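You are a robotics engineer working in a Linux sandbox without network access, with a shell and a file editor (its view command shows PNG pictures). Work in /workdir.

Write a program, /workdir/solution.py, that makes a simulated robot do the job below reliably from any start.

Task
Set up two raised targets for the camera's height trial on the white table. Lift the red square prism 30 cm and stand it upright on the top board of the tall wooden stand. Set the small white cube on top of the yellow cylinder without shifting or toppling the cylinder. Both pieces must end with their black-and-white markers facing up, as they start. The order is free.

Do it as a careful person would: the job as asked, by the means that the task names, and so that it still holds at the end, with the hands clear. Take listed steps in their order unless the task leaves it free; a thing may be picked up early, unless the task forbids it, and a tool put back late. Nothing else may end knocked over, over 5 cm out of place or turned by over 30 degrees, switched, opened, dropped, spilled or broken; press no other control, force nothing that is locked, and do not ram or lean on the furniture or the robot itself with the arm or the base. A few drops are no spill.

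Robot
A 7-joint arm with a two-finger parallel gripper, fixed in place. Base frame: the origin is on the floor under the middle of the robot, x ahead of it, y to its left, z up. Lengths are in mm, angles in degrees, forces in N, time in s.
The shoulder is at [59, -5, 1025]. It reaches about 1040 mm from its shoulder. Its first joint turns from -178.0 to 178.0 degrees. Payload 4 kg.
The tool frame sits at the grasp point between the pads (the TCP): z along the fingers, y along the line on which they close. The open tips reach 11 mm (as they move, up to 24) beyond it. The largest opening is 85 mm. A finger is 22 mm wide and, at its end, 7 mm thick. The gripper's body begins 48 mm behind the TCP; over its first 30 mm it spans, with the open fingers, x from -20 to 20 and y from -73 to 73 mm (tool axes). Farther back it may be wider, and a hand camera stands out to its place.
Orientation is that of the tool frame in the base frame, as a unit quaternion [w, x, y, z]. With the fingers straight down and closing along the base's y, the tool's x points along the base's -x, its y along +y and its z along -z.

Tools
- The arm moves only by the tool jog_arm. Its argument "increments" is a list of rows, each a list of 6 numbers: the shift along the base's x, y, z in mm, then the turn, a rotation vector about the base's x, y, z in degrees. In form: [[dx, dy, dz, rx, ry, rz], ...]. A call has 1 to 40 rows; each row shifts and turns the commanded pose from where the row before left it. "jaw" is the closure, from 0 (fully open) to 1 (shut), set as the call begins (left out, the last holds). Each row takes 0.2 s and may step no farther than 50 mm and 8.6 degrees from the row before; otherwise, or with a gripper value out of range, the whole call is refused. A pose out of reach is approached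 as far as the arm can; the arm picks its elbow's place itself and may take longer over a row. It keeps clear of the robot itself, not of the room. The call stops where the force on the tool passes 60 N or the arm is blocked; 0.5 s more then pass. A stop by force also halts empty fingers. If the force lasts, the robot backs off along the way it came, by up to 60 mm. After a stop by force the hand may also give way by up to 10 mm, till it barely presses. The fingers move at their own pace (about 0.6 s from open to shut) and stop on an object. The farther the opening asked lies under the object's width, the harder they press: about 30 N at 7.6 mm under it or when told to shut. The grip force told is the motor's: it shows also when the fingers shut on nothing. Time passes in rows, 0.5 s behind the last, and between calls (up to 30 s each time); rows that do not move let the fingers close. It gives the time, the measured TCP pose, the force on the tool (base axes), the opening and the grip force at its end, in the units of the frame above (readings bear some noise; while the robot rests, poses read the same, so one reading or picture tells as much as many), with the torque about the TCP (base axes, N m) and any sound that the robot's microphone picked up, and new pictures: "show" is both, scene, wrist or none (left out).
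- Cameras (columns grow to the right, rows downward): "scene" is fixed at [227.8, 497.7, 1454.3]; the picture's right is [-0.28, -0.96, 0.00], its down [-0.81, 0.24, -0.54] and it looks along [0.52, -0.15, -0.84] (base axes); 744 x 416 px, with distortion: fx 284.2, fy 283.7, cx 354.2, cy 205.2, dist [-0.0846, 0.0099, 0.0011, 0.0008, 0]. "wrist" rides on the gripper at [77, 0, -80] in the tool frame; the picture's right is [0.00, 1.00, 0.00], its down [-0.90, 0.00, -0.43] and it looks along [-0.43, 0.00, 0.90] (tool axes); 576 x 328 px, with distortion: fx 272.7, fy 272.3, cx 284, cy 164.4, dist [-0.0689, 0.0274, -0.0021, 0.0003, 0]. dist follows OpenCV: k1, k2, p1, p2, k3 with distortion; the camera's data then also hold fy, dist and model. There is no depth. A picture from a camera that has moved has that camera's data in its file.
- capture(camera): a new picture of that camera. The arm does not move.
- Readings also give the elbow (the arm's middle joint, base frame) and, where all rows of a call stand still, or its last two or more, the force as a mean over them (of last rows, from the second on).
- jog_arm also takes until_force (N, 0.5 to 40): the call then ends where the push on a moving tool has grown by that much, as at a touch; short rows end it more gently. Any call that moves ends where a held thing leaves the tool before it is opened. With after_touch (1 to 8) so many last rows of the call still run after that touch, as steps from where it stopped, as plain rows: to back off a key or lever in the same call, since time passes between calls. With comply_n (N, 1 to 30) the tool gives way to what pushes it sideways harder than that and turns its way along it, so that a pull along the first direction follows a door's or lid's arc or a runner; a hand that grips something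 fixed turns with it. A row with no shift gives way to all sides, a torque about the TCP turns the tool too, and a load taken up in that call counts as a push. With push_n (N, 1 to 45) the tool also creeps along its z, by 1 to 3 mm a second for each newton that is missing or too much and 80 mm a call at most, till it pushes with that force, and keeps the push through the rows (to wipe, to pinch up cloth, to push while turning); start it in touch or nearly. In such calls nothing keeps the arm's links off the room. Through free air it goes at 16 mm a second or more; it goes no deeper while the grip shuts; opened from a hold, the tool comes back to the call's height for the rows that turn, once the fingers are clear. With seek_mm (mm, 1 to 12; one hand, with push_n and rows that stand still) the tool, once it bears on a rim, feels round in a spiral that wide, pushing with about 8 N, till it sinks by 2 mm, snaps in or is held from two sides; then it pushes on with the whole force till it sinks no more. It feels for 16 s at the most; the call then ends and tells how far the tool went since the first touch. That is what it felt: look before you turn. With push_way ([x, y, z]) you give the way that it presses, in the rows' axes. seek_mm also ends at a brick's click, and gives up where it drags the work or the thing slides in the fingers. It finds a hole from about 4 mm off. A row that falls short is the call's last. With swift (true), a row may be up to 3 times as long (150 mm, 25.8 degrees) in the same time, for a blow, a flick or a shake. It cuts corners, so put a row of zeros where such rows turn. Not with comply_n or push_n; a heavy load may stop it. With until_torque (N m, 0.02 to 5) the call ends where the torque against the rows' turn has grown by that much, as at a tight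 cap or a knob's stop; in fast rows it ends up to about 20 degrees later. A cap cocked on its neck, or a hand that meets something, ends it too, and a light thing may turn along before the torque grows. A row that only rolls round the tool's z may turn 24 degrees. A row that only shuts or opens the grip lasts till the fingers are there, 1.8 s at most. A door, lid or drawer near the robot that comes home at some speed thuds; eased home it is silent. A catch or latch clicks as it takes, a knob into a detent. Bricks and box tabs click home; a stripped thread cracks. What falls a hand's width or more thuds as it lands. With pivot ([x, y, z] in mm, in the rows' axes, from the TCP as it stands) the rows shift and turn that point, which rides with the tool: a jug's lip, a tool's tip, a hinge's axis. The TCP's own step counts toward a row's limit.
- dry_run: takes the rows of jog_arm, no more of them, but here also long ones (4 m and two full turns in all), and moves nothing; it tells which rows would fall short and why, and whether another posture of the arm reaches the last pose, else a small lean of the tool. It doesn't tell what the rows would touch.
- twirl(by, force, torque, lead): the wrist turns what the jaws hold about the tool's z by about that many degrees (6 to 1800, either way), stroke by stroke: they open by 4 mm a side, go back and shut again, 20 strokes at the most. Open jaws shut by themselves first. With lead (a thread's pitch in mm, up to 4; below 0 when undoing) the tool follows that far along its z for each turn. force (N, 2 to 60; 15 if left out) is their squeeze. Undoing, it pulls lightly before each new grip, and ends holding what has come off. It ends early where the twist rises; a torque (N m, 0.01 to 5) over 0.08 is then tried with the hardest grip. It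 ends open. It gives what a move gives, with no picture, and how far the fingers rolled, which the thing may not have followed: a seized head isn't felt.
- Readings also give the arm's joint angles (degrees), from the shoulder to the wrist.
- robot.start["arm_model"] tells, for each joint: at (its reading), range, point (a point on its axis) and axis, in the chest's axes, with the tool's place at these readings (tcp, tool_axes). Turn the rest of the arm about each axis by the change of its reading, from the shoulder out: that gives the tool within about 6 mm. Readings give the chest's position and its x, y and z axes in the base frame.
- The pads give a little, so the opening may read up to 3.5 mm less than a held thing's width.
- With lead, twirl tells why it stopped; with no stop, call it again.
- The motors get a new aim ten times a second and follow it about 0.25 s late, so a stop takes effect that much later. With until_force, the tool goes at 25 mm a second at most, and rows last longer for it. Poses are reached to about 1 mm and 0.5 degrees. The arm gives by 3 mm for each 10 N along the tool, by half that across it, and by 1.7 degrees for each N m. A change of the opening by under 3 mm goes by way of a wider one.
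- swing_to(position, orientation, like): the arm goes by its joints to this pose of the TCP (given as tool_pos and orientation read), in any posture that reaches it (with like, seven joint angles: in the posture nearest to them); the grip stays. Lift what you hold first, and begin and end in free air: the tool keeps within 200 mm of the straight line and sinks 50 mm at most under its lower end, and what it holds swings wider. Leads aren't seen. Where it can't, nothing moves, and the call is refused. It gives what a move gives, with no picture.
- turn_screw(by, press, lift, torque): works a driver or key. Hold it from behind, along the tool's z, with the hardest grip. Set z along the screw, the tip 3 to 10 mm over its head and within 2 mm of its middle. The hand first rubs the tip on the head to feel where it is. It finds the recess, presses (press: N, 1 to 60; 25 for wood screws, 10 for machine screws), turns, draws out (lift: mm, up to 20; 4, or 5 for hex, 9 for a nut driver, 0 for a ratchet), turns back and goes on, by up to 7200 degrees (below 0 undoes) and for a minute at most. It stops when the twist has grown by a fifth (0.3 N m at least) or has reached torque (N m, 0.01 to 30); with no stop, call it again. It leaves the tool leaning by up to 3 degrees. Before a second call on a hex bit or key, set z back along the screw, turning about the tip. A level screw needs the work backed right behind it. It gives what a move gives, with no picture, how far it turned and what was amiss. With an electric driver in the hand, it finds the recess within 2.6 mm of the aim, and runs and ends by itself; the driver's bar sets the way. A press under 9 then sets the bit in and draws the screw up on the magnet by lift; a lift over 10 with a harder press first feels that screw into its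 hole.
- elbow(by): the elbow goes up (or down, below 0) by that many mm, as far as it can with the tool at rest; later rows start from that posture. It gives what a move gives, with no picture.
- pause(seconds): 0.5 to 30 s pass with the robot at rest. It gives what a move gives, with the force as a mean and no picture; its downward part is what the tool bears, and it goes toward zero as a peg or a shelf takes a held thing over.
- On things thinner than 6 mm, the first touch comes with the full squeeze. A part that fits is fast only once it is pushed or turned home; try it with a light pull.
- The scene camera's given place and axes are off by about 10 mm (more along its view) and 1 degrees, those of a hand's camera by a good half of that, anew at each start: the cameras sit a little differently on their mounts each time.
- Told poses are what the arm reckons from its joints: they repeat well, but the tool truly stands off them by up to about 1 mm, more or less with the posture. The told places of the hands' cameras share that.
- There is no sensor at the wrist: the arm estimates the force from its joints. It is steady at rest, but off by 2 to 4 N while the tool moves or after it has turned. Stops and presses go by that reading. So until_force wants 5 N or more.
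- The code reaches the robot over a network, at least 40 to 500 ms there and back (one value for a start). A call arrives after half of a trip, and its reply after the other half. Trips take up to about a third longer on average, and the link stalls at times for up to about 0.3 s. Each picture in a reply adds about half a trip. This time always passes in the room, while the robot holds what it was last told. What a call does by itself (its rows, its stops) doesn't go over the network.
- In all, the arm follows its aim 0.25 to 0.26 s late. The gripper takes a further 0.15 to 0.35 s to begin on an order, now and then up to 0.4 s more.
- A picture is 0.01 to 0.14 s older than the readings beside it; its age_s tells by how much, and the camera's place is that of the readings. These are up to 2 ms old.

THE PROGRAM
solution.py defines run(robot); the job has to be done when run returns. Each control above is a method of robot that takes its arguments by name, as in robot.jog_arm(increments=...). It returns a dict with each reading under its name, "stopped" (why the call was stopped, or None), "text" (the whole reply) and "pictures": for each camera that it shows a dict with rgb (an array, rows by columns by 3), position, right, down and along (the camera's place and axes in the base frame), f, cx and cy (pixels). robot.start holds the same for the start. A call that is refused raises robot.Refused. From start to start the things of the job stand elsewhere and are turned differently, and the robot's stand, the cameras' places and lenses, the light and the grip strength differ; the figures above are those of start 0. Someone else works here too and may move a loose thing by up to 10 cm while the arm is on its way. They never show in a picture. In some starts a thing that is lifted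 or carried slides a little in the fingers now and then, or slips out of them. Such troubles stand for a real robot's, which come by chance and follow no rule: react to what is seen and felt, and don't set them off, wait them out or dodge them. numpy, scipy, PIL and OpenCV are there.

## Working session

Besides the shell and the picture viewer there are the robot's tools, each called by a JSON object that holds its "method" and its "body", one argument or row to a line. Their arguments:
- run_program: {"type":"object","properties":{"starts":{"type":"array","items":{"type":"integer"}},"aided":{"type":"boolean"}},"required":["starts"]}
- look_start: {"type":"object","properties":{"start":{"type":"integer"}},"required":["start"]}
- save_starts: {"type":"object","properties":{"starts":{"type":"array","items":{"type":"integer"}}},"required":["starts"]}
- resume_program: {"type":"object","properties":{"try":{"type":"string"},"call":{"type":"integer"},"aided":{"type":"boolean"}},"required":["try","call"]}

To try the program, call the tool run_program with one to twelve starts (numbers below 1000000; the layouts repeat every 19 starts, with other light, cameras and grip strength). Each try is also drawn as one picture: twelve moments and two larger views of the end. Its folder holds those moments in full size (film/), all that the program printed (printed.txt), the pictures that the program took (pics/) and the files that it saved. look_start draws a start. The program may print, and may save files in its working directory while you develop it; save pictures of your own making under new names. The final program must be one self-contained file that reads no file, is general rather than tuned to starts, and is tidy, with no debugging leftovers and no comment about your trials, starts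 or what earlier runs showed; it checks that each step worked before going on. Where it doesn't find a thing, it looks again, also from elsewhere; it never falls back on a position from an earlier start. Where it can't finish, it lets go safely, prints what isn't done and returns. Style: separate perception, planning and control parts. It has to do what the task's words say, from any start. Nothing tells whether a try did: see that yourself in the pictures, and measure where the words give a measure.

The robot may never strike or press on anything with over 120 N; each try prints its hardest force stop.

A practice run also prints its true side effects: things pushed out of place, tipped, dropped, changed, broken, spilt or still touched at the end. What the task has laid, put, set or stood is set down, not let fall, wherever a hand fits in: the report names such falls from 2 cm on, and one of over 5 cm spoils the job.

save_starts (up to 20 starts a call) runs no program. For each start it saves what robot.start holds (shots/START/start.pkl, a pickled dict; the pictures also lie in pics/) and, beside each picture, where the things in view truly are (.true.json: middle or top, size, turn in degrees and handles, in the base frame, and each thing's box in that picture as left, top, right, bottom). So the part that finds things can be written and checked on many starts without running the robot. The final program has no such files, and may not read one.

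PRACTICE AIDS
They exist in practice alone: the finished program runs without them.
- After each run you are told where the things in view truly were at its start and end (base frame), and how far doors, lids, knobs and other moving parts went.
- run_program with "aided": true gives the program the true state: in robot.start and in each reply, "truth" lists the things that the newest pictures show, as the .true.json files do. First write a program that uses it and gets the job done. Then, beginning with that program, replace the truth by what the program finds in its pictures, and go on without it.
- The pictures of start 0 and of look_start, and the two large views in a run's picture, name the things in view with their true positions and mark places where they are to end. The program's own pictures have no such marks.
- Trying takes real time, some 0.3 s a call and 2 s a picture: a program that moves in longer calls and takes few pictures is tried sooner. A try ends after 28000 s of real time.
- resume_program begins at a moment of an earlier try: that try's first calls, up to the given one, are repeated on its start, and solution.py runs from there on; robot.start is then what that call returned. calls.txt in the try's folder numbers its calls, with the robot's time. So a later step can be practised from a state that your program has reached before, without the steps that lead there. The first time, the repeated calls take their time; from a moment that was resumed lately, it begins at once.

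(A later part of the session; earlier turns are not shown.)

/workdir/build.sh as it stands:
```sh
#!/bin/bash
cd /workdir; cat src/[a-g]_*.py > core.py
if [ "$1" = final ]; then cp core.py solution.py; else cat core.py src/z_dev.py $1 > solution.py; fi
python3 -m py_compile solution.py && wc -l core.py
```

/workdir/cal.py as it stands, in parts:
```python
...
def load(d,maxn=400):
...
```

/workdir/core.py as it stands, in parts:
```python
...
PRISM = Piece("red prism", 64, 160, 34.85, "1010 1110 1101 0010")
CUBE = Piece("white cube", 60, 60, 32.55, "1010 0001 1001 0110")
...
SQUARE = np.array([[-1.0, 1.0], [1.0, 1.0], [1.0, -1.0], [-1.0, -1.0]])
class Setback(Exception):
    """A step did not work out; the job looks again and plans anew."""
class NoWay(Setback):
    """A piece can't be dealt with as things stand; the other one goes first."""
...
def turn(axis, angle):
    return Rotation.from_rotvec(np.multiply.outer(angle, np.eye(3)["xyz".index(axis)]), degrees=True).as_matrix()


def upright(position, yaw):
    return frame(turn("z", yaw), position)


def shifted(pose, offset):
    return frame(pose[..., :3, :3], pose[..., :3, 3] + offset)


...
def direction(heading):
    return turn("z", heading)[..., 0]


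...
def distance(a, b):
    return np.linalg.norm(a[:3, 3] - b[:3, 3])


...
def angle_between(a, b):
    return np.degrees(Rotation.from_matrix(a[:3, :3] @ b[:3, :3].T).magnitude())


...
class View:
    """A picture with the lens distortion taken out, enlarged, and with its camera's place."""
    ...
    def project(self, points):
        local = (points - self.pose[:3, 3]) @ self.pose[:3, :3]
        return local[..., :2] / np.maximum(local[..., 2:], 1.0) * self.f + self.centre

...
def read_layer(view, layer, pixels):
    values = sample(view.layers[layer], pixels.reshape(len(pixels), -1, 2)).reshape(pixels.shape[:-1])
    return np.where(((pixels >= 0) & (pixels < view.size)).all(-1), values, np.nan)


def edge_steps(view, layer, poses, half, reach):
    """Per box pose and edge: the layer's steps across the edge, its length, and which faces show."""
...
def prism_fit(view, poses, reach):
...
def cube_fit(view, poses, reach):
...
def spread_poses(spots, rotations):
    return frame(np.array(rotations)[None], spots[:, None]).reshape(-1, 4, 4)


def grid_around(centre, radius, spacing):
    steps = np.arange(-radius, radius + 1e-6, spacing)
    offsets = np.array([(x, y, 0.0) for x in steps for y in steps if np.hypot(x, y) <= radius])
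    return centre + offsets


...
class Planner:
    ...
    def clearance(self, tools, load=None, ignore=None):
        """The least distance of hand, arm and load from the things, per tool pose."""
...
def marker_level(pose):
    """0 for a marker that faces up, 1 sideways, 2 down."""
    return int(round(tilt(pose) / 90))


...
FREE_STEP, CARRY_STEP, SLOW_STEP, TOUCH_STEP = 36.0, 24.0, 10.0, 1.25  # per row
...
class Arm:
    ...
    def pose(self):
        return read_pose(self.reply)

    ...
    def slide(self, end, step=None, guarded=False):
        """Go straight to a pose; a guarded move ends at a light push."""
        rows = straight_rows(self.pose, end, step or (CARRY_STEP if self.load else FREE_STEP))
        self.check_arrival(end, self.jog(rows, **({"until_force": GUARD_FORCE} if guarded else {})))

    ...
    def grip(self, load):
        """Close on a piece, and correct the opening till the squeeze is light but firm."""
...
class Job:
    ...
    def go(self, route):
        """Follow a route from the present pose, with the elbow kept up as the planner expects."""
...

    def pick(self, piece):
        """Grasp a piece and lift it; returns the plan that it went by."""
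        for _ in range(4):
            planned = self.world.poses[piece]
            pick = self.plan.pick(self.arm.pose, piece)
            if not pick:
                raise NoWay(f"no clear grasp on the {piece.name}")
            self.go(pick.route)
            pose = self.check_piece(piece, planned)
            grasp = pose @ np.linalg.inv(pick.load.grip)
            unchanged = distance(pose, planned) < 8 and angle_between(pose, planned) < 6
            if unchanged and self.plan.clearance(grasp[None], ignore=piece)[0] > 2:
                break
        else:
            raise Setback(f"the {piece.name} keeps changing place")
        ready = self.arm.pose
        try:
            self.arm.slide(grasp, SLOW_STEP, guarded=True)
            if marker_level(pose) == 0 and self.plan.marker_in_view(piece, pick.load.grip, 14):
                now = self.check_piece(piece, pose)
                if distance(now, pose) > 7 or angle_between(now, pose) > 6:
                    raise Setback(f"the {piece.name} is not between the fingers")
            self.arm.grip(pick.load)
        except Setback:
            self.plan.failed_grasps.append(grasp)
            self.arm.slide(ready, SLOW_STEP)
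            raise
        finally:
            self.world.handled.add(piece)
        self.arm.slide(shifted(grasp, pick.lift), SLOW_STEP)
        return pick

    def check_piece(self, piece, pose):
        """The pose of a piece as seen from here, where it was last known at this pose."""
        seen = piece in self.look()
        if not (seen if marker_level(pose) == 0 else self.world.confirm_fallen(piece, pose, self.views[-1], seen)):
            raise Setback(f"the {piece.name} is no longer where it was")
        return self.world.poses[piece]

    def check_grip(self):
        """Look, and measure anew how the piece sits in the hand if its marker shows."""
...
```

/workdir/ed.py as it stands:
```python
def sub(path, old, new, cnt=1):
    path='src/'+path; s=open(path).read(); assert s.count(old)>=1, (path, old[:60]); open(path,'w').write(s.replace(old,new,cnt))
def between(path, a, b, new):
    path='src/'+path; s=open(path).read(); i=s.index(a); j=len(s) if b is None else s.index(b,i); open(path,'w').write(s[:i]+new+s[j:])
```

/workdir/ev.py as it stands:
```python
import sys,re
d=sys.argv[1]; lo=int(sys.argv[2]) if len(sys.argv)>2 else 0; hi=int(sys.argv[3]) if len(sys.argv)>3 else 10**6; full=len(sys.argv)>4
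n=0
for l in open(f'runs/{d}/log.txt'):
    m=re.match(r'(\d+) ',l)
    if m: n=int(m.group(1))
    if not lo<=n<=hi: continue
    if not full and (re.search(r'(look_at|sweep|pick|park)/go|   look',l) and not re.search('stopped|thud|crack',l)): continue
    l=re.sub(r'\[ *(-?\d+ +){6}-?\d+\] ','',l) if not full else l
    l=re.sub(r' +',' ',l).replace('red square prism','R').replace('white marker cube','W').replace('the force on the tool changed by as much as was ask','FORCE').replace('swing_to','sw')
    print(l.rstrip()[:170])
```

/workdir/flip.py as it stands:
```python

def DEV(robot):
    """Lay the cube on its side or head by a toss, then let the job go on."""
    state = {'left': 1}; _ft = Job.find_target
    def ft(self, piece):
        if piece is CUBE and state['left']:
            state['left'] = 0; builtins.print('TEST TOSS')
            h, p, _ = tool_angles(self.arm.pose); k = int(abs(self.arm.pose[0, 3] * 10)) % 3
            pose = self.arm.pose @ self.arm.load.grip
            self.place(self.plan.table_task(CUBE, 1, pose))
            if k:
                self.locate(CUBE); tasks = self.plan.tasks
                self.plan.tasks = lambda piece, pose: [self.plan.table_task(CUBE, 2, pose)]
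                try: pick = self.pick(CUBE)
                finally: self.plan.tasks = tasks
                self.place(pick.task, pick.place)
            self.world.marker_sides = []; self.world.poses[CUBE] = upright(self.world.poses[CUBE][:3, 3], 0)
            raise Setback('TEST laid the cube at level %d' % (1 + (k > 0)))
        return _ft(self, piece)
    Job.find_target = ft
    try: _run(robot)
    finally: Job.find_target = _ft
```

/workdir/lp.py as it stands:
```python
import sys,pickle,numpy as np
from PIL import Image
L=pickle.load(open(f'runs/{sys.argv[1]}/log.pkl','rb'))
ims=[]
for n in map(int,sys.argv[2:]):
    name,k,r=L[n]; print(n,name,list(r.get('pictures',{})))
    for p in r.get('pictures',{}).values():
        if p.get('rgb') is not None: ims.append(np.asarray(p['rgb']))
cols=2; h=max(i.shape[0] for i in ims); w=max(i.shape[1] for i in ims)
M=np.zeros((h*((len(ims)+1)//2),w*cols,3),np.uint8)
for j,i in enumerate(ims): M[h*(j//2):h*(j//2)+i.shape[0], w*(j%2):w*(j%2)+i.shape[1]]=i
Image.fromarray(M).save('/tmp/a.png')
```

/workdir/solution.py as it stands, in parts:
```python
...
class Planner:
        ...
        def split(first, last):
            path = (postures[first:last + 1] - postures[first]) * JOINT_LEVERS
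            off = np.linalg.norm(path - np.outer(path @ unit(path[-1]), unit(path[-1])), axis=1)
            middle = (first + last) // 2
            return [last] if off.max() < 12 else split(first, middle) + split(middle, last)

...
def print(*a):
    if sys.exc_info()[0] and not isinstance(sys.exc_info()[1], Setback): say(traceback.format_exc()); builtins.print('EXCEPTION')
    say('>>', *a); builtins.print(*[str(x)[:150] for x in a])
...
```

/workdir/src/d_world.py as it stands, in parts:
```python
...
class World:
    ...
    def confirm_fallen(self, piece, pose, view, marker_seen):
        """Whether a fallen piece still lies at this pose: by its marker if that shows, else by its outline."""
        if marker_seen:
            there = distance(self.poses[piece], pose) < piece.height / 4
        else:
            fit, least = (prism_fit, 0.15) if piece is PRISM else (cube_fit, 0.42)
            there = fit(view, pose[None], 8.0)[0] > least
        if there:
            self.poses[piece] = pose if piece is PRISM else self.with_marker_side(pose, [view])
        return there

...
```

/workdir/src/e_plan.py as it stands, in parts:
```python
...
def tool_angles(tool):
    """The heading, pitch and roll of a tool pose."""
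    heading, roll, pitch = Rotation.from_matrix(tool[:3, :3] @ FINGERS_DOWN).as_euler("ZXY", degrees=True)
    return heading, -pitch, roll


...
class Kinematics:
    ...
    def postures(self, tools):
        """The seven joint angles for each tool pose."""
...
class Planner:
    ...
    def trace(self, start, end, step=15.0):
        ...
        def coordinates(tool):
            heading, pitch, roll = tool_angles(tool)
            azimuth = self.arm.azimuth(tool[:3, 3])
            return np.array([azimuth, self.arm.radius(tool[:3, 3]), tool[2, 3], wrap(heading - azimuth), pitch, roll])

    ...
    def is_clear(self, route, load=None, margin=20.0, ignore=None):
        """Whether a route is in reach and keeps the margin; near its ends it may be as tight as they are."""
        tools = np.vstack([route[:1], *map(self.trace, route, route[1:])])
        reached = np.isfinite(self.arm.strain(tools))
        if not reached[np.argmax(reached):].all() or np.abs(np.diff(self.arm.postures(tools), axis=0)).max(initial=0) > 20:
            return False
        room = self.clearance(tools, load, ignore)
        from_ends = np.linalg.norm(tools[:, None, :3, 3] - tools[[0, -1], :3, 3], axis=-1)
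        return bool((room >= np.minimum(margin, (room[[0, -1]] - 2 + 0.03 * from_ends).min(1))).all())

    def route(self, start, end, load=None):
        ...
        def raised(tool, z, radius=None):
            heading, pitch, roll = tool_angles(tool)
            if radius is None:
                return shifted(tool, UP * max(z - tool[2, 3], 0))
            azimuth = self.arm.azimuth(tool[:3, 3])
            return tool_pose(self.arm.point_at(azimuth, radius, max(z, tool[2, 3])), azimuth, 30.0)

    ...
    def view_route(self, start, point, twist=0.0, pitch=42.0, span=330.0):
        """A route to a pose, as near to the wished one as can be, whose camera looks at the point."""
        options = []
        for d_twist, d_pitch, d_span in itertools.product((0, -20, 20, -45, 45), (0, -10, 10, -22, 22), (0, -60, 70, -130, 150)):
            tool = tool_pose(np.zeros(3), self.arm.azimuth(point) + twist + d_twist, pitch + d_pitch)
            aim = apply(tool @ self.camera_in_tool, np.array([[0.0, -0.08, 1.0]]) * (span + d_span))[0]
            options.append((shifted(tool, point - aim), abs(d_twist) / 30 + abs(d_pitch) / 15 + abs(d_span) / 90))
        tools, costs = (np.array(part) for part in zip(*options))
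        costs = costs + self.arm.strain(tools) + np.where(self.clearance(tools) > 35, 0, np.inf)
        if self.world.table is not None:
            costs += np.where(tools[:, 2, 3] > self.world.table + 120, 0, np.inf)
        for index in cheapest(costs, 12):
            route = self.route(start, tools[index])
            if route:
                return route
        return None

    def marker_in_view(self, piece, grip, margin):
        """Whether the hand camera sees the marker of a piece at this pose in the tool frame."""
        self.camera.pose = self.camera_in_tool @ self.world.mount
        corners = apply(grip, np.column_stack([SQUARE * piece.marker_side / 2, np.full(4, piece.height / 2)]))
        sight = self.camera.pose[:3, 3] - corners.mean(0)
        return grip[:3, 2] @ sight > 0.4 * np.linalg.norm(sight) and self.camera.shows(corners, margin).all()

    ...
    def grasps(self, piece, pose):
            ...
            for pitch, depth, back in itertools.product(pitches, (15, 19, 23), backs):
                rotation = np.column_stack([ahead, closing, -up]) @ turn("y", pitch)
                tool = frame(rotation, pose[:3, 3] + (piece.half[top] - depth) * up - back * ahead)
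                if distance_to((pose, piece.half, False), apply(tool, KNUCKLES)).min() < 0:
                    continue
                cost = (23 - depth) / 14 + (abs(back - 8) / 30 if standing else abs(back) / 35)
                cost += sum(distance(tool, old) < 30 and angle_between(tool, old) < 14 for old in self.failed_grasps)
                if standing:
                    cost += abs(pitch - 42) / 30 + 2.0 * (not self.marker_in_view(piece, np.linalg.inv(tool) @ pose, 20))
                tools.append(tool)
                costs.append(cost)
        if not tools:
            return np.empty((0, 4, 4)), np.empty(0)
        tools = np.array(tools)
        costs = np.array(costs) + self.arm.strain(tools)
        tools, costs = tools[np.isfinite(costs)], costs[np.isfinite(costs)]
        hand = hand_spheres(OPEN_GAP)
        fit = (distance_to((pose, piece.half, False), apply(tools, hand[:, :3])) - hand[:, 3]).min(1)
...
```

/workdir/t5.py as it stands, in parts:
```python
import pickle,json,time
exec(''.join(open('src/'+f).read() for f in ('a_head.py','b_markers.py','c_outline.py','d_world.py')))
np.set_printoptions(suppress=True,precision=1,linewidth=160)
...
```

```bash
cd /workdir; python3 ev.py 014_start0 30 130 | cut -c1-150
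```

```text
40 70.0 advance/pick [344.2 421.5 937.7] [124. 40. -0.] 85.2 0.1 [1.3, -0.9, 0.3]
42 72.5 advance/pick [344.5 421. 938.6] [124. 40. -0.] 62.8 11.3 [-0.6, -1.1, 2.6]
43 74.5 advance/pick [344.6 420.9 938.7] [124. 40. -0.] 62.4 16.5 [-1.0, 0.2, 2.6]
44 75.7 advance/pick [344.1 422.8 961.1] [124. 40. -0.] 62.4 15.9 [-0.1, 1.0, -1.0]
 TRUTH R [336. 434. 903.] 34.0 0
46 77.1 place/go [345.1 420.3 984. ] [124. 40. 0.] 62.4 16.9 [1.1, 1.0, -2.5]
 TRUTH R [337. 432. 925.] 34.0 1
47 78.7 sw place/go [369. 409.5 983.7] [107. 40. 0.] 62.4 16.1 [-0.4, 0.7, -1.6]
 TRUTH R [365. 423. 925.] 17.0 1
48 80.4 sw place/go [395.8 397.7 984.2] [87. 40. -0.] 62.4 16.5 [0.8, 0.2, -1.9]
 TRUTH R [397. 412. 925.] -3.0 1
49 81.9 sw place/go [420.1 387.1 983.8] [70. 40. 0.] 62.4 16.2 [-0.2, 0.4, -2.8]
 TRUTH R [425. 400. 925.] -21.0 1
50 83.4 sw place/go [433.5 381.2 983.1] [60. 40. -0.] 62.4 16.0 [1.1, 1.5, -2.2]
 TRUTH R [441. 393. 924.] -30.0 0
51 85.7 sw place/go [444.6 374.5 982.4] [51. 40. 0.] 56.4 0.1 [0.9, 0.7, -1.3] the held thing left the tool; the commanded pose is now the measured o
 TRUTH R [450. 384. 882.] -35.0 4
>> Setback: the red prism left the fingers.
52 86.9 empty_hand/let_go [444.7 374.5 982.4] [51. 40. 0.] 85.2 0.1 [1.9, 0.6, -1.0]
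 TRUTH R [446. 387. 880.] -34.0 0
53 88.7 let_go/back_off [ 422.8 347.2 1057. ] [51. 40. 0.] 85.2 0.2 [1.2, -0.1, -2.4]
59 100.2 advance/pick [436.3 375. 938.4] [56. 35. -0.] 85.2 0.1 [-0.3, 0.9, 1.9]
61 102.7 advance/pick [436.3 375.4 938.3] [56. 35. -0.] 62.8 10.6 [-0.3, 0.6, 2.3]
62 104.5 advance/pick [436.2 375.3 938.3] [56. 35. -0.] 62.4 16.9 [0.3, 0.3, 1.7]
63 105.7 advance/pick [437.9 376.7 962. ] [56. 35. -0.] 62.4 16.2 [-0.3, -0.1, -0.2]
 TRUTH R [447. 389. 904.] -34.0 1
65 108.7 sw place/go [454.8 410. 961.7] [49. 35. -0.] 62.4 16.9 [-1.2, -0.8, 1.1]
 TRUTH R [466. 421. 903.] -41.0 1
66 111.3 sw place/go [476.6 452.2 962.1] [40. 35. -0.] 62.4 16.4 [-1.0, 0.4, -0.2]
 TRUTH R [489. 462. 904.] -50.0 1
68 115.7 place/go [ 477. 452.9 1268.5] [40. 35. 0.] 62.4 16.6 [-1.1, 1.5, 1.7]
 TRUTH R [ 489. 463. 1207.] -50.0 0
70 120.5 place/set_down [ 630.7 337.9 1269.7] [40. 35. -0.] 62.4 16.3 [-1.7, 1.6, 0.6]
 TRUTH R [ 643. 347. 1209.] -50.0 0
72 122.4 place/set_down [ 629.9 339.1 1256.3] [40. 36. -0.] 62.4 16.9 [-0.6, -0.2, -0.7]
 TRUTH R [ 643. 349. 1195.] -50.0 0
73 126.9 place/set_down [ 629.9 338.9 1240.9] [40. 36. -0.] 62.4 16.8 [0.4, 1.3, 0.8] stopped in row 19: FORCE
 TRUTH R [ 642. 349. 1180.] -50.0 0
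75 128.8 place/set_down [ 629.8 338.8 1240.9] [40. 36. -0.] 85.2 0.1 [1.3, 1.1, 0.6]
76 130.7 set_down/back_off [ 602.9 316.7 1315.8] [40. 36. -0.] 85.2 0.0 [0.9, 0.5, -0.8]
90 154.1 advance/pick [351.8 687.3 838.7] [30. 40. -0.] 85.2 0.1 [-2.2, 1.5, -0.6]
92 156.9 advance/pick [351.8 687.3 839. ] [30. 40. -0.] 59.1 13.8 [-2.2, 1.7, -1.2]
93 158.5 advance/pick [351.8 687.3 839. ] [30. 40. -0.] 58.8 17.8 [-2.3, 2.0, 1.7]
94 160.4 advance/pick [351. 687.3 862.2] [31. 40. -0.] 59.1 14.1 [-1.4, 2.0, -2.4]
 TRUTH W [364. 694. 853.] 31.0 0
96 163.7 sw place/go [379.9 535.1 861.8] [20. 40. -0.] 59.1 14.4 [-0.4, 1.5, -2.1]
 TRUTH W [394. 539. 853.] 20.0 0
98 166.6 place/go [ 381.9 535.1 1042.5] [20. 40. 0.] 54.0 0.2 [-1.7, 0.9, 0.4] stopped in row 9: the held thing left the tool; the commanded pose is t
 TRUTH W [384. 531. 830.] 19.0 0
>> Setback: the white cube left the fingers.
99 167.8 empty_hand/let_go [ 381.3 535. 1038.7] [20. 40. 0.] 85.2 0.1 [-1.4, 1.1, -0.7]
110 190.0 advance/pick [370.2 526.4 838.1] [19. 40. 0.] 85.2 0.1 [-1.4, 0.8, -1.0]
112 192.6 advance/pick [370.1 526.4 838. ] [19. 40. 0.] 59.1 13.7 [-0.2, 0.8, -0.6]
113 194.2 advance/pick [370.1 526.4 838. ] [19. 40. 0.] 58.8 16.7 [-0.1, 0.7, -0.2]
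114 195.4 advance/pick [370.2 525.9 861.9] [18. 40. -0.] 58.8 16.6 [-2.0, 2.5, -2.9]
 TRUTH W [384. 530. 854.] 19.0 0
116 197.7 place/go [441. 507.2 862.2] [20. 40. 0.] 59.1 14.4 [-0.9, 0.1, -1.6]
 TRUTH W [455. 512. 854.] 20.0 0
118 200.6 place/go [ 441.3 505.8 1060.8] [20. 40. -0.] 59.1 14.3 [-1.5, 1.9, -2.4]
 TRUTH W [ 455. 510. 1046.] 20.0 3
120 203.6 sw place/go [ 428.9 498.4 1041.1] [31. 30. -0.] 59.1 14.4 [0.0, 1.1, -1.6]
 TRUTH W [ 439. 504. 1024.] 31.0 13
121 205.0 sw place/go [ 422.1 495.3 1032.1] [36. 25. -0.] 59.1 14.9 [0.1, 1.9, -2.3]
 TRUTH W [ 431. 501. 1014.] 36.0 18
122 206.5 sw place/go [ 413.5 490.2 1019.3] [44. 18. -0.] 59.1 14.6 [0.4, 1.7, -1.4]
 TRUTH W [ 420. 495. 1000.] 44.0 25
123 208.1 sw place/go [ 401. 482.7 1000. ] [55. 9. 0.] 59.1 15.0 [-0.4, 2.2, -1.7]
 TRUTH W [404. 486. 980.] 55.0 34
124 209.6 sw place/go [385.6 474.3 977.5] [68. -3. 0.] 59.1 14.0 [1.1, 1.2, -0.9]
 TRUTH W [386. 475. 957.] 68.0 46
125 211.0 sw place/go [373. 467.8 958.3] [ 79. -13. 0.] 59.1 14.4 [1.1, 0.4, 0.3]
 TRUTH W [372. 465. 938.] 79.0 56
126 212.2 sw place/go [358.5 459.1 936.4] [ 92. -24. 0.] 59.1 14.4 [-0.4, 1.4, -1.2]
 TRUTH W [359. 452. 917.] 92.0 67
127 213.5 sw place/go [343.7 450.5 914.3] [104. -36. 0.] 59.1 14.4 [0.6, 1.4, 0.9]
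 TRUTH W [347. 440. 897.] 105.0 79
128 214.8 sw place/go [329.3 441.7 891.8] [117. -47. -0.] 59.1 15.2 [-0.7, 1.2, 0.9]
 TRUTH W [336. 429. 877.] -63.0 91
129 216.1 place/go [328.4 441.8 875. ] [118. -47. 0.] 59.1 14.7 [-0.1, 0.6, -0.8]
 TRUTH W [335. 429. 860.] -120.0 90
130 216.9 place/set_down [328.4 441.6 876.4] [117. -47. -0.] 59.1 14.4 [-0.7, 1.7, -1.3]
```

View /workdir/runs/014_start0/film.png

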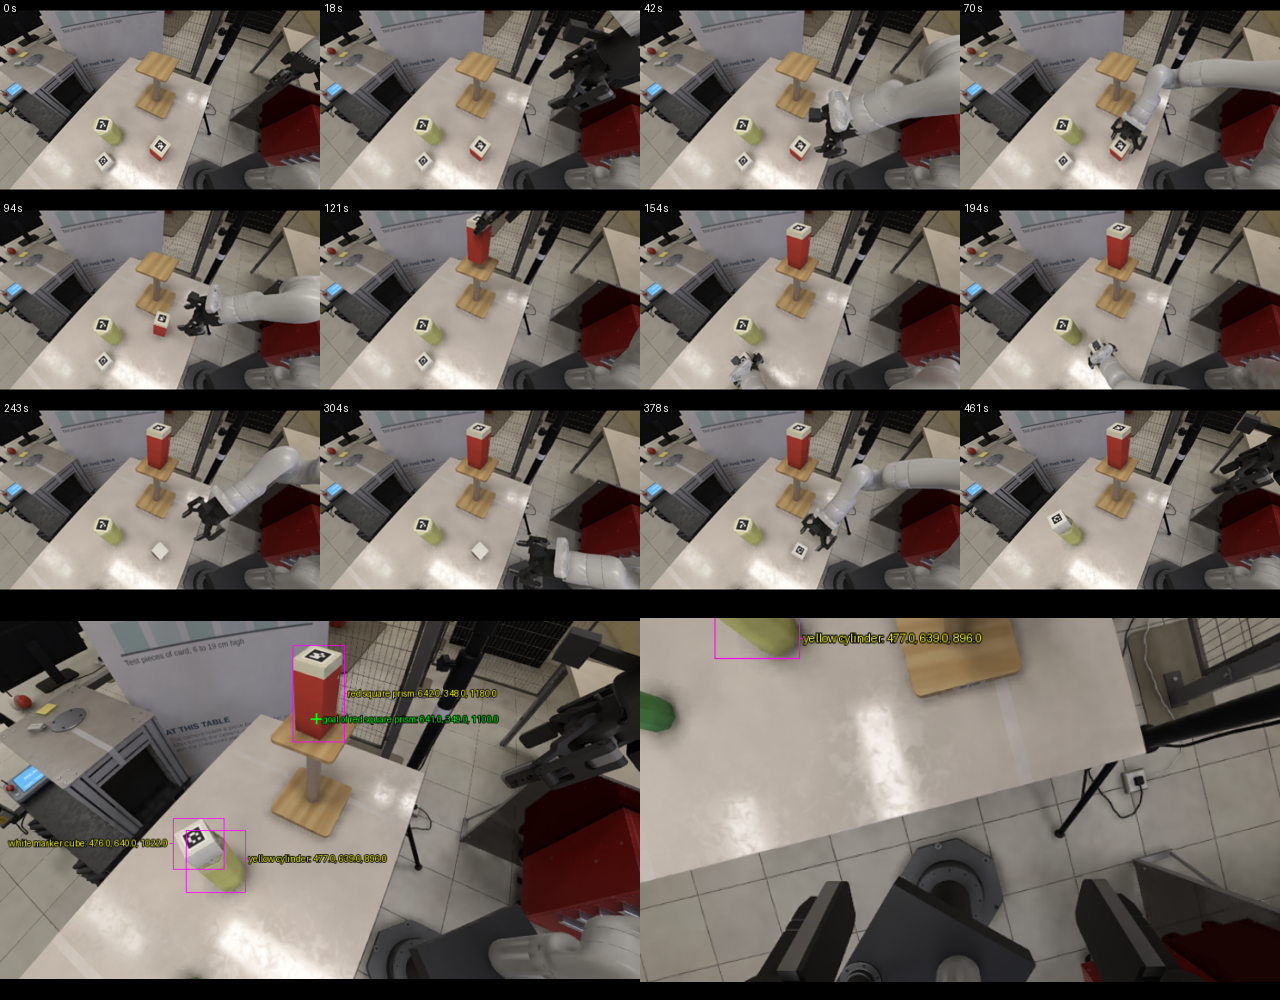

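```bash
cd /workdir && ./build.sh final && python3 - <<'E'
import ast,re
s=open('solution.py').read(); t=ast.parse(s)
names=set()
for n in ast.walk(t):
    if isinstance(n,(ast.FunctionDef,ast.ClassDef)): names.add(n.name)
    elif isinstance(n,ast.Name) and isinstance(n.ctx,ast.Store): names.add(n.id)
    elif isinstance(n,ast.Attribute) and isinstance(n.ctx,ast.Store): names.add(n.attr)
    elif isinstance(n,ast.alias): names.add(n.asname or n.name)
    elif isinstance(n,ast.arg): names.add(n.arg)
print('once:',[n for n in sorted(names) if len(re.findall(r'\b'+re.escape(n)+r'\b',s))==1])
for f in ast.walk(t):
    if isinstance(f,ast.FunctionDef):
        st={n.id for n in ast.walk(f) if isinstance(n,ast.Name) and isinstance(n.ctx,ast.Store)}|{a.arg for a in f.args.args}
        ld={n.id for n in ast.walk(f) if isinstance(n,ast.Name) and isinstance(n.ctx,ast.Load)}
        u=st-ld-{'_','self'}
        if u: print(f.name,u)
print('long',[(i+1,len(l)) for i,l in enumerate(s.split('\n')) if len(l)>120])
print([l for l in s.split('\n') if re.search(r'\b(trial|start \d|tried|earlier|debug|TODO)\b',l) and ('#' in l or '"""' in l)])
E
grep -n "#" solution.py | grep -v "====" | cut -c1-170; sed -i 's/k = int(abs(self.arm.pose\[0, 3\] \* 10)) % 3/k = 1/' flip.py; ./build.sh flip.py
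```

```text
1768 core.py
once: []
route {'roll', 'pitch', 'heading'}
raised {'roll', 'pitch', 'heading'}
long [(927, 123), (990, 129), (1064, 121)]
[]
23:# The things of the job, and geometry
48:# The stand's frame sits at the middle of its top face; its parts are (middle z, half size).
131:# Perception
134:DENT = 0.1  # share by which a knock may leave a card piece narrower
135:WHITE_BLEED = 0.4  # pixels by which blur lets a marker's white rim eat into its black square
499:CAMERA_DOUBT = np.array([4.5, 4.5, 9.0, 0.5, 0.5, 0.5, 0.35])  # its shift, its turn, and blur in pixels
732:# Planning
738:        (frame(position=np.array([25.0, 275.0, 1620.0])), np.array([90.0, 115.0, 130.0]), False)]  # post and head
739:KNUCKLES = np.array([[x, 0.0, -30.0] for x in range(-22, 23, 2)])  # a piece that reaches here blocks the fingers
741:JOINT_LEVERS = np.radians([650, 650, 0, 550, 280, 380, 120])  # about how far a degree moves the hand
872:    # ---- clearance and routes
975:    # ---- where to look from
1011:    # ---- what to do with a piece
1250:# Control
1253:FREE_STEP, CARRY_STEP, SLOW_STEP, TOUCH_STEP = 36.0, 24.0, 10.0, 1.25  # per row
1254:GRIP_FORCE = 17.0  # firm for the light pieces; a full squeeze would crush their card
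1255:GRIP_STIFFNESS = 4.0  # N for each mm that the opening asked lies under the piece's width
1381:# The job
1448:    # ---- looking
1583:    # ---- moving one piece
1726:    # ---- getting out of trouble
1768 core.py
```

```bash
cd /workdir && python3 - <<'E'
from ed import *
sub('e_plan.py','''            heading, pitch, roll = tool_angles(tool)
            if radius is None:''','''            if radius is None:''')
sub('e_plan.py','''        if not reached[np.argmax(reached):].all() or np.abs(np.diff(self.arm.postures(tools), axis=0)).max(initial=0) > 20:
            return False
''','''        joint_steps = np.abs(np.diff(self.arm.postures(tools), axis=0))
        if not reached[np.argmax(reached):].all() or joint_steps.max(initial=0) > 20:
            return False
''')
sub('e_plan.py','''        for d_twist, d_pitch, d_span in itertools.product((0, -20, 20, -45, 45), (0, -10, 10, -22, 22), (0, -60, 70, -130, 150)):
''','''        changes = itertools.product((0, -20, 20, -45, 45), (0, -10, 10, -22, 22), (0, -60, 70, -130, 150))
        for d_twist, d_pitch, d_span in changes:
''')
sub('e_plan.py','''                    cost += abs(pitch - 42) / 30 + 2.0 * (not self.marker_in_view(piece, np.linalg.inv(tool) @ pose, 20))
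''','''                    hidden = not self.marker_in_view(piece, np.linalg.inv(tool) @ pose, 20)
                    cost += abs(pitch - 42) / 30 + 2.0 * hidden
''')
E
./build.sh flip.py; awk 'length>120' core.py; sed -n 345,352p core.py; sed -n 494,500p core.py
```

```text
1770 core.py


def box_edges():
    """Per edge of a unit box: its axis, and the normals of the two faces that meet there."""
    edges = []
    for axis, first, second in itertools.product(range(3), (-1, 1), (-1, 1)):
        axes = np.roll(np.eye(3), -axis, 0)
        edges.append((axes[0], first * axes[1], second * axes[2]))
    seeds = spread_poses(spots, [turn("z", yaw) for yaw in range(0, 90, 15)])
    pose, fits = best_pose(cube_fit, views, seeds, 7.0, np.array([4, 4, 0, 0, 0, 6]), tracks=8)
    return pose if np.mean(fits[:2]) > 0.5 else None


CAMERA_DOUBT = np.array([4.5, 4.5, 9.0, 0.5, 0.5, 0.5, 0.35])  # its shift, its turn, and blur in pixels
ENOUGH_SIGHTINGS = 24
```

{"method": "run_program", "body": {
  "starts": [0,13],
  "aided": true
}}

```text
start 0: the program ran to its end; ended at 912 s after 550 calls; force stops 0; side effects: none; picture: runs/015_start0/film.png
truly, at the start (base frame, mm): red square prism middle [337.0, 433.0, 880.0], turned 34.0 degrees; top of the tall wooden stand top [641.0, 349.0, 1100.0], turned -45.0 degrees; white marker cube middle [364.0, 694.0, 830.0], turned 30.0 degrees; yellow cylinder middle [477.0, 639.0, 896.0], turned 40.0 degrees; upper clamp knob middle [802.0, -111.0, 1109.0], turned to 0.0 degrees (shut 0.0, open 180.0)
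truly, at the end (base frame, mm): red square prism middle [640.0, 350.0, 1180.0], turned 20.0 degrees; white marker cube middle [477.0, 640.0, 1022.0], turned -161.0 degrees; yellow cylinder middle [477.0, 639.0, 896.0], turned 40.0 degrees
truly, parts that move: upper clamp knob turns from 0 (shut) to 180 (open) degrees: 0 at the start, 0 to 0 on the way, 0 at the end
Setback: the red prism left the fingers.
TEST TOSS
Setback: TEST laid the cube at level 2.
Setback: the white cube is no longer where it was.
Setback: the white cube is no longer where it was.
HEARD 488 thud
Setback: the white cube left the fingers.
HEARD 508 thud
Setback: the white cube left the fingers.
Done: both pieces stand in their places, markers up.
cpu 82

start 13: the program ran to its end; ended at 667 s after 386 calls; force stops 0; side effects: none; picture: runs/015_start13/film.png
truly, at the start (base frame, mm): red square prism middle [269.0, 415.0, 880.0], turned -168.0 degrees; top of the tall wooden stand top [566.0, 382.0, 1100.0], turned -45.0 degrees; white marker cube middle [83.0, 483.0, 830.0], turned 72.0 degrees; yellow cylinder middle [409.0, 617.0, 896.0], turned -9.0 degrees; upper clamp knob middle [731.0, -111.0, 1109.0], turned to 0.0 degrees (shut 0.0, open 180.0)
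truly, at the end (base frame, mm): red square prism middle [565.0, 382.0, 1180.0], turned 150.0 degrees; top of the tall wooden stand top [566.0, 382.0, 1100.0], turned -45.0 degrees; white marker cube middle [409.0, 617.0, 1022.0], turned 11.0 degrees; yellow cylinder middle [409.0, 617.0, 896.0], turned -9.0 degrees
truly, parts that move: upper clamp knob turns from 0 (shut) to 180 (open) degrees: 0 at the start, 0 to 0 on the way, 0 at the end
TEST TOSS
Setback: TEST laid the cube at level 2.
Done: both pieces stand in their places, markers up.
cpu 60
```

```bash
cd /workdir; grep -n "no longer" -B3 runs/015_start0/log.txt | cut -c1-170; grep -n "TRUTH white" runs/015_start0/log.txt | awk '{print $1,$6,$7,$8,$9,$10,$11}' | sed -n 1,200p | awk '$0 ~ /830/' 
```

```text
345-302 500.0 swing_to pick/go [298.5 450.7 915.5] [-178.  -14.    0.] [ 68  31  -2  92  18  53 101] 85.2 0.1 [-1.7, -0.5, 1.0]  
346-303 502.7 swing_to pick/go [304.9 467.5 917.1] [136. -10.  -0.] [68 38  1 77  9 69 65] 85.2 0.2 [0.1, -0.8, -0.9]  
347-304    look {} tab 801.3 [640.9 350.1]
348:>> Setback: the white cube is no longer where it was.
--
382-338 563.2 swing_to pick/go [319.6 426.8 963.2] [120.  10.   0.] [ 53  27   1  88 -11  62  72] 85.2 0.1 [1.6, 0.5, -1.4]  
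383-339 565.0 swing_to pick/go [305.6 466.3 917.3] [136. -10.  -0.] [68 38  2 77  9 69 65] 85.2 0.2 [-0.8, -0.9, -0.5]  
384-340    look {} tab 801.3 [640.9 350.1]
385:>> Setback: the white cube is no longer where it was.
156: [313. 457. 830.] -30.0 90 
228: [315. 459. 830.] -45.0 90 
247: [315. 457. 830.] -44.0 180 
435: [315. 455. 830.] 43.0 90 
446: [318. 458. 830.] -89.0 90 
519: [317. 458. 830.] 151.0 0 
553: [390. 540. 830.] -160.0 0 
577: [451. 513. 830.] -160.0 0 
```

```bash
cd /workdir && python3 lp.py 015_start0 304 340; cat > t14.py <<'E'
import pickle,numpy as np
from core import *
L=pickle.load(open('runs/015_start0/log.pkl','rb'))
for n in (304,340):
    v=View(L[n][2]['pictures']['wrist']); P=upright(np.array([315,457,831.]),-44)
    print([t for t in L[n][2]['truth'] if 'cube' in t['name']])
    for r in (4,8): print(n,r,cube_fit(v,P[None],r))
    top=P[:3,3]+np.column_stack([np.vstack([SQUARE,[0,0]])*15,np.full(5,30)])
    px=v.project(top); print(px, read_layer(v,'white',px[None]), read_layer(v,'light',px[None]), [v.rgb[int(y),int(x)] for x,y in px])
E
python3 t14.py
```

```text
304 capture ['wrist']
340 capture ['wrist']
[{'name': 'white marker cube', 'centre': [315.0, 457.0, 830.0], 'size': [60.0, 60.0, 60.0], 'yaw': -44.0, 'tilt': 180, 'foot_top_z': [800.0, 860.0]}]
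304 4 [0.48011513]
304 8 [0.55954421]
[[612.64352784 343.34944116]
 [682.96435686 404.18329235]
 [609.66817819 454.04574513]
 [538.85686883 401.68995325]
 [611.04185326 402.93889351]] [[1.0000001 1.0000001 1.0000001 1.0000001 1.0000001]] [[-0.07892898 -0.25360802 -0.21091494 -0.26060045 -0.27453578]] [array([159, 158, 150], dtype=uint8), array([132, 131, 123], dtype=uint8), array([137, 137, 128], dtype=uint8), array([131, 130, 122], dtype=uint8), array([129, 128, 119], dtype=uint8)]
[{'name': 'white marker cube', 'centre': [315.0, 457.0, 830.0], 'size': [60.0, 60.0, 60.0], 'yaw': -44.0, 'tilt': 180, 'foot_top_z': [800.0, 860.0]}]
340 4 [0.51046926]
340 8 [0.55550555]
[[613.33470111 338.40137702]
 [684.72656776 399.43309129]
 [611.61383491 450.39356824]
 [539.95076375 397.96751144]
 [612.40814016 398.70100466]] [[1.0000001 1.0000001 1.0000001 1.0000001 1.0000001]] [[-0.08052102 -0.24838844 -0.23761201 -0.24376224 -0.2723812 ]] [array([147, 146, 139], dtype=uint8), array([125, 124, 117], dtype=uint8), array([126, 125, 117], dtype=uint8), array([127, 125, 117], dtype=uint8), array([122, 120, 112], dtype=uint8)]
```

View /tmp/a.png

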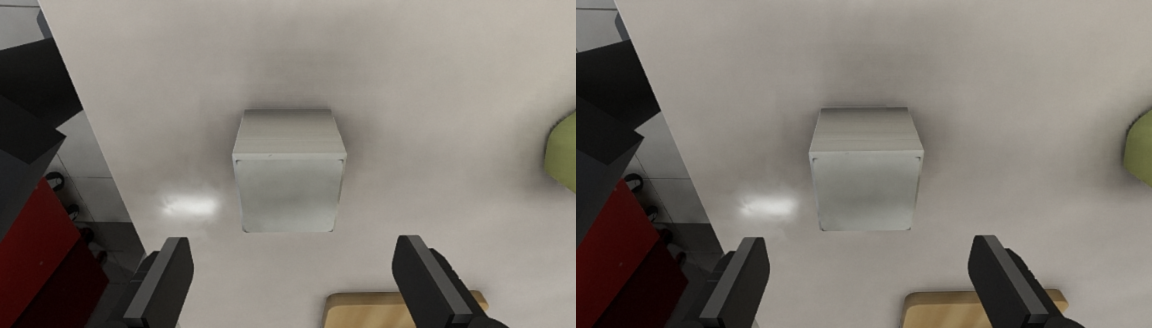

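```bash
cd /workdir && cat > t14.py <<'E'
import pickle,numpy as np,glob
from core import *
np.set_printoptions(precision=2,suppress=True,linewidth=200)
def parts(view, poses, reach):
    steps, length, (a, b) = edge_steps(view, "light", poses, CUBE.half, reach)
    contrast = np.abs(np.tanh(steps / 0.07).mean(2))
    weight = (a | b) * length + 1e-9
    c=(contrast * weight).sum(1) / weight.sum(1)
    return c, cube_fit(view,poses,reach)/c
L=pickle.load(open('runs/015_start0/log.pkl','rb'))
for n in (304,):
    v=View(L[n][2]['pictures']['wrist']); P=upright(np.array([315,457,831.]),-44)
    for dy in (-6,-3,0,3,6):
        c,w=parts(v,shifted(P,np.array([[dx,dy,0] for dx in (-6,-3,0,3,6)])),8.); print(c,w)
rng=np.random.default_rng(0)
for d in sorted(glob.glob('runs/01[0-5]*')):
    L=pickle.load(open(d+'/log.pkl','rb')); lines=open(d+'/log.txt').read().split('\n'); seen=0
    for n,(name,k,r) in enumerate(L):
        if name!='capture' or 'wrist' not in r['pictures']: continue
        prev=[l for l in lines if l.startswith(f'{n-1} ')]
        if not prev or 'pick/go' not in prev[0]: continue
        for t in r.get('truth',[]):
            if t['name'] in('white marker cube',) and (t.get('tilt') or 0)>45:
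                v=View(r['pictures']['wrist']); c=np.array(t['centre'],float)
                if np.linalg.norm(c-v.pose[:3,3])>300 or seen>3: continue
                seen+=1; P=upright(c,t['yaw'])
                def sc(c0):
                    ps=spread_poses(grid_around(c0,8,2),[turn('z',t['yaw'])]); return parts(v,ps,3.)[0].max(), parts(v,ps,3.)[0].max()-np.median(parts(v,ps,3.)[0])
                bad=np.array([sc(c+direction(rng.uniform(0,360))*rng.uniform(25,100)) for _ in range(30)])
                print(d[5:],n,'true',np.array(sc(c)),'bad med',np.median(bad,0),'p90',np.percentile(bad,90,axis=0))
E
python3 t14.py
```

```text
[0.72 0.64 0.52 0.37 0.36] [1.   1.   0.97 0.83 0.8 ]
[0.7  0.7  0.49 0.35 0.34] [1.   1.   1.   1.   0.78]
[0.62 0.63 0.56 0.43 0.32] [1.   1.   1.   1.   0.67]
[0.68 0.62 0.57 0.5  0.43] [0.92 1.   1.   1.   0.98]
[0.7  0.65 0.6  0.56 0.56] [0.84 1.   1.   1.   1.  ]
012_start17 341 true [0.98 0.42] bad med [0.36 0.09] p90 [0.43 0.16]
012_start17 384 true [0.86 0.38] bad med [0.32 0.09] p90 [0.49 0.16]
013_start0 283 true [0.88 0.47] bad med [0.28 0.08] p90 [0.54 0.15]
013_start0 394 true [0.67 0.17] bad med [0.37 0.08] p90 [0.53 0.17]
013_start0 458 true [0.64 0.15] bad med [0.26 0.07] p90 [0.43 0.14]
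013_start0 523 true [0.65 0.15] bad med [0.35 0.11] p90 [0.53 0.15]
013_start13 148 true [0.45 0.19] bad med [0.21 0.08] p90 [0.32 0.14]
013_start13 201 true [0.77 0.21] bad med [0.31 0.1 ] p90 [0.36 0.13]
013_start4 175 true [0.78 0.27] bad med [0.28 0.1 ] p90 [0.41 0.14]
013_start4 271 true [0.8  0.18] bad med [0.45 0.14] p90 [0.56 0.18]
013_start4 344 true [0.87 0.38] bad med [0.31 0.1 ] p90 [0.42 0.15]
013_start6 177 true [0.75 0.17] bad med [0.29 0.09] p90 [0.42 0.17]
013_start6 283 true [0.87 0.21] bad med [0.39 0.1 ] p90 [0.44 0.15]
013_start6 361 true [0.91 0.31] bad med [0.42 0.12] p90 [0.49 0.17]
013_start6 419 true [0.89 0.25] bad med [0.44 0.11] p90 [0.53 0.14]
013_start8 164 true [0.87 0.24] bad med [0.34 0.1 ] p90 [0.49 0.17]
014_start0 193 true [0.67 0.16] bad med [0.41 0.11] p90 [0.53 0.18]
014_start13 150 true [1.   0.37] bad med [0.25 0.12] p90 [0.37 0.17]
015_start0 190 true [0.88 0.47] bad med [0.27 0.08] p90 [0.43 0.16]
015_start0 292 true [0.74 0.26] bad med [0.4 0.1] p90 [0.58 0.16]
015_start0 300 true [0.68 0.17] bad med [0.34 0.09] p90 [0.53 0.13]
015_start0 304 true [0.61 0.15] bad med [0.31 0.11] p90 [0.45 0.17]
015_start13 147 true [0.85 0.3 ] bad med [0.3  0.11] p90 [0.5  0.22]
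015_start13 238 true [0.9  0.23] bad med [0.38 0.1 ] p90 [0.56 0.16]
015_start13 248 true [0.88 0.24] bad med [0.35 0.09] p90 [0.43 0.13]
015_start13 263 true [0.94 0.29] bad med [0.3  0.08] p90 [0.4  0.14]/workdir/t14.py:9: RuntimeWarning: invalid value encountered in divide
  return c, cube_fit(view,poses,reach)/c
```

```bash
cd /workdir && python3 - <<'E'
from ed import *
sub('d_world.py','''        else:
            fit, least = (prism_fit, 0.15) if piece is PRISM else (cube_fit, 0.42)
            there = fit(view, pose[None], 8.0)[0] > least
''','''        elif piece is PRISM:
            there = prism_fit(view, pose[None], 8.0)[0] > 0.15
        else:
            nearby = spread_poses(grid_around(pose[:3, 3], 8, 2), [pose[:3, :3]])
            there = cube_fit(view, nearby, 3.0).max() > 0.48
''')
between('g_job.py','    def pick(self, piece):','    def check_piece(self, piece, pose):','''    def pick(self, piece):
        """Grasp a piece and lift it; returns the plan that it went by."""
        for _ in range(4):
            planned = self.world.poses[piece]
            pick = self.plan.pick(self.arm.pose, piece)
            if not pick:
                raise NoWay(f"no clear grasp on the {piece.name}")
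            try:
                self.go(pick.route)
                self.grasp(pick.load, planned)
            except Setback:
                self.plan.failed_grasps.append(planned @ np.linalg.inv(pick.load.grip))
                raise
            if self.arm.load:
                self.arm.slide(shifted(self.arm.pose, pick.lift), SLOW_STEP)
                return pick
        raise Setback(f"the {piece.name} keeps changing place")

    def grasp(self, load, planned):
        """Look at a piece from near by; if it still is where the plan took it to be, close the hand on it."""
        piece, ready = load.piece, self.arm.pose
        pose = self.check_piece(piece, planned)
        grasp = pose @ np.linalg.inv(load.grip)
        changed = distance(pose, planned) > 8 or angle_between(pose, planned) > 6
        if changed or self.plan.clearance(grasp[None], ignore=piece)[0] < 2:
            return
        try:
            self.arm.slide(grasp, SLOW_STEP, guarded=True)
            if marker_level(pose) == 0 and self.plan.marker_in_view(piece, load.grip, 14):
                now = self.check_piece(piece, pose)
                if distance(now, pose) > 7 or angle_between(now, pose) > 6:
                    raise Setback(f"the {piece.name} is not between the fingers")
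            self.arm.grip(load)
        except Setback:
            self.arm.slide(ready, SLOW_STEP)
            raise
        finally:
            self.world.handled.add(piece)

''')
E
./build.sh final; awk 'length>120' core.py; tail -12 solution.py
```

```text
1779 core.py
        azimuth = min(self.plan.arm.azimuth(self.arm.pose[:3, 3]), 40.0)
        tool = tool_pose(self.plan.arm.point_at(azimuth, 340, self.plan.arm.shoulder[2] + 230), azimuth, 24.0)
        route = self.plan.clearance(tool[None])[0] > 50 and self.plan.route(self.arm.pose, tool)
        self.go(route or [])


def run(robot):
    missing = Job(robot).run()
    for piece in missing:
        print(f"Not done: the {piece.name} is not in its place.")
    if not missing:
        print("Done: both pieces stand in their places, markers up.")
```

{"method": "run_program", "body": {
  "starts": [101,202,303,404,505,606]
}}

```text
start 101: the program ran to its end; ended at 329 s after 205 calls; force stops 0; side effects: none; picture: runs/016_start101/film.png
truly, at the start (base frame, mm): red square prism middle [489.0, 59.0, 880.0], turned 94.0 degrees; top of the tall wooden stand top [667.0, -80.0, 1100.0], turned -90.0 degrees; white marker cube middle [453.0, 564.0, 830.0], turned -11.0 degrees; yellow cylinder middle [769.0, 193.0, 896.0], turned -95.0 degrees; tall wooden stand middle [667.0, -80.0, 950.0], turned -90.0 degrees
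truly, at the end (base frame, mm): red square prism middle [664.0, -81.0, 1180.0], turned 140.0 degrees; top of the tall wooden stand top [667.0, -80.0, 1100.0], turned -90.0 degrees; white marker cube middle [770.0, 192.0, 1022.0], turned -40.0 degrees; yellow cylinder middle [769.0, 193.0, 896.0], turned -95.0 degrees; tall wooden stand middle [667.0, -80.0, 950.0], turned -90.0 degrees
Setback: the red prism left the fingers.
Setback: the red prism left the fingers.
Setback: the white cube has slid too far to be lifted high.
Setback: the white cube is not between the fingers.
Setback: the white cube left the fingers.
Done: both pieces stand in their places, markers up.

start 202: the program ran to its end; ended at 175 s after 98 calls; force stops 0; side effects: none; picture: runs/016_start202/film.png
truly, at the start (base frame, mm): red square prism middle [390.0, 530.0, 880.0], turned -100.0 degrees; top of the tall wooden stand top [573.0, 390.0, 1100.0], turned -45.0 degrees; white marker cube middle [189.0, 542.0, 830.0], turned 69.0 degrees; yellow cylinder middle [385.0, 677.0, 896.0], turned -144.0 degrees; upper clamp knob middle [731.0, -111.0, 1109.0], turned to 0.0 degrees (shut 0.0, open 180.0)
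truly, at the end (base frame, mm): red square prism middle [571.0, 388.0, 1180.0], turned -110.0 degrees; top of the tall wooden stand top [573.0, 390.0, 1100.0], turned -45.0 degrees; white marker cube middle [385.0, 677.0, 1022.0], turned 20.0 degrees; yellow cylinder middle [385.0, 677.0, 896.0], turned -144.0 degrees
truly, parts that move: upper clamp knob turns from 0 (shut) to 180 (open) degrees: 0 at the start, 0 to 0 on the way, 0 at the end
Done: both pieces stand in their places, markers up.

start 303: the program ran to its end; ended at 210 s after 129 calls; force stops 0; side effects: none; picture: runs/016_start303/film.png
truly, at the start (base frame, mm): red square prism middle [211.0, 424.0, 880.0], turned 72.0 degrees; top of the tall wooden stand top [611.0, 356.0, 1100.0], turned -45.0 degrees; white marker cube middle [275.0, 500.0, 830.0], turned 20.0 degrees; yellow cylinder middle [404.0, 607.0, 896.0], turned -68.0 degrees; upper clamp knob middle [767.0, -146.0, 1109.0], turned to 0.0 degrees (shut 0.0, open 180.0)
truly, at the end (base frame, mm): red square prism middle [623.0, 367.0, 1180.0], turned 130.0 degrees; top of the tall wooden stand top [611.0, 356.0, 1100.0], turned -45.0 degrees; white marker cube middle [404.0, 608.0, 1022.0], turned 10.0 degrees; yellow cylinder middle [404.0, 607.0, 896.0], turned -68.0 degrees
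truly, parts that move: upper clamp knob turns from 0 (shut) to 180 (open) degrees: 0 at the start, 0 to 0 on the way, 0 at the end
Done: both pieces stand in their places, markers up.

start 404: the program ran to its end; ended at 644 s after 351 calls; force stops 0; side effects: none; picture: runs/016_start404/film.png
truly, at the start (base frame, mm): red square prism middle [463.0, 385.0, 880.0], turned -104.0 degrees; top of the tall wooden stand top [609.0, 240.0, 1100.0], turned -45.0 degrees; white marker cube middle [129.0, 578.0, 830.0], turned 75.0 degrees; yellow cylinder middle [411.0, 544.0, 896.0], turned 102.0 degrees; upper clamp knob middle [767.0, -217.0, 1109.0], turned to 0.0 degrees (shut 0.0, open 180.0); tall wooden stand middle [609.0, 240.0, 950.0], turned -45.0 degrees
truly, at the end (base frame, mm): red square prism middle [609.0, 239.0, 1180.0], turned -110.0 degrees; top of the tall wooden stand top [609.0, 240.0, 1100.0], turned -45.0 degrees; white marker cube middle [410.0, 544.0, 1022.0], turned 30.0 degrees; yellow cylinder middle [411.0, 544.0, 896.0], turned 102.0 degrees; tall wooden stand middle [609.0, 240.0, 950.0], turned -45.0 degrees
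truly, parts that move: upper clamp knob turns from 0 (shut) to 180 (open) degrees: 0 at the start, 0 to 0 on the way, 0 at the end
Setback: the red prism left the fingers.
Done: both pieces stand in their places, markers up.

start 505: the program ran to its end; ended at 168 s after 107 calls; force stops 0; side effects: none; picture: runs/016_start505/film.png
truly, at the start (base frame, mm): red square prism middle [416.0, 136.0, 880.0], turned -74.0 degrees; top of the tall wooden stand top [610.0, 238.0, 1100.0], turned -45.0 degrees; white marker cube middle [121.0, 524.0, 830.0], turned 177.0 degrees; yellow cylinder middle [435.0, 532.0, 896.0], turned 145.0 degrees; upper clamp knob middle [767.0, -217.0, 1109.0], turned to 0.0 degrees (shut 0.0, open 180.0); tall wooden stand middle [610.0, 238.0, 950.0], turned -45.0 degrees
truly, at the end (base frame, mm): red square prism middle [610.0, 237.0, 1180.0], turned -130.0 degrees; top of the tall wooden stand top [610.0, 238.0, 1100.0], turned -45.0 degrees; white marker cube middle [435.0, 532.0, 1022.0], turned 110.0 degrees; yellow cylinder middle [435.0, 532.0, 896.0], turned 145.0 degrees; tall wooden stand middle [610.0, 238.0, 950.0], turned -45.0 degrees
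truly, parts that move: upper clamp knob turns from 0 (shut) to 180 (open) degrees: 0 at the start, 0 to 0 on the way, 0 at the end
Done: both pieces stand in their places, markers up.

start 606: the program ran to its end; ended at 177 s after 106 calls; force stops 0; side effects: none; picture: runs/016_start606/film.png
truly, at the start (base frame, mm): red square prism middle [194.0, 355.0, 880.0], turned 138.0 degrees; top of the tall wooden stand top [606.0, 351.0, 1100.0], turned -45.0 degrees; white marker cube middle [27.0, 594.0, 830.0], turned -165.0 degrees; yellow cylinder middle [400.0, 615.0, 896.0], turned -6.0 degrees; upper clamp knob middle [767.0, -146.0, 1109.0], turned to 0.0 degrees (shut 0.0, open 180.0)
truly, at the end (base frame, mm): red square prism middle [604.0, 352.0, 1180.0], turned 70.0 degrees; white marker cube middle [401.0, 615.0, 1022.0], turned 120.0 degrees; yellow cylinder middle [400.0, 615.0, 896.0], turned -6.0 degrees
truly, parts that move: upper clamp knob turns from 0 (shut) to 180 (open) degrees: 0 at the start, 0 to 0 on the way, 0 at the end
Done: both pieces stand in their places, markers up.
```

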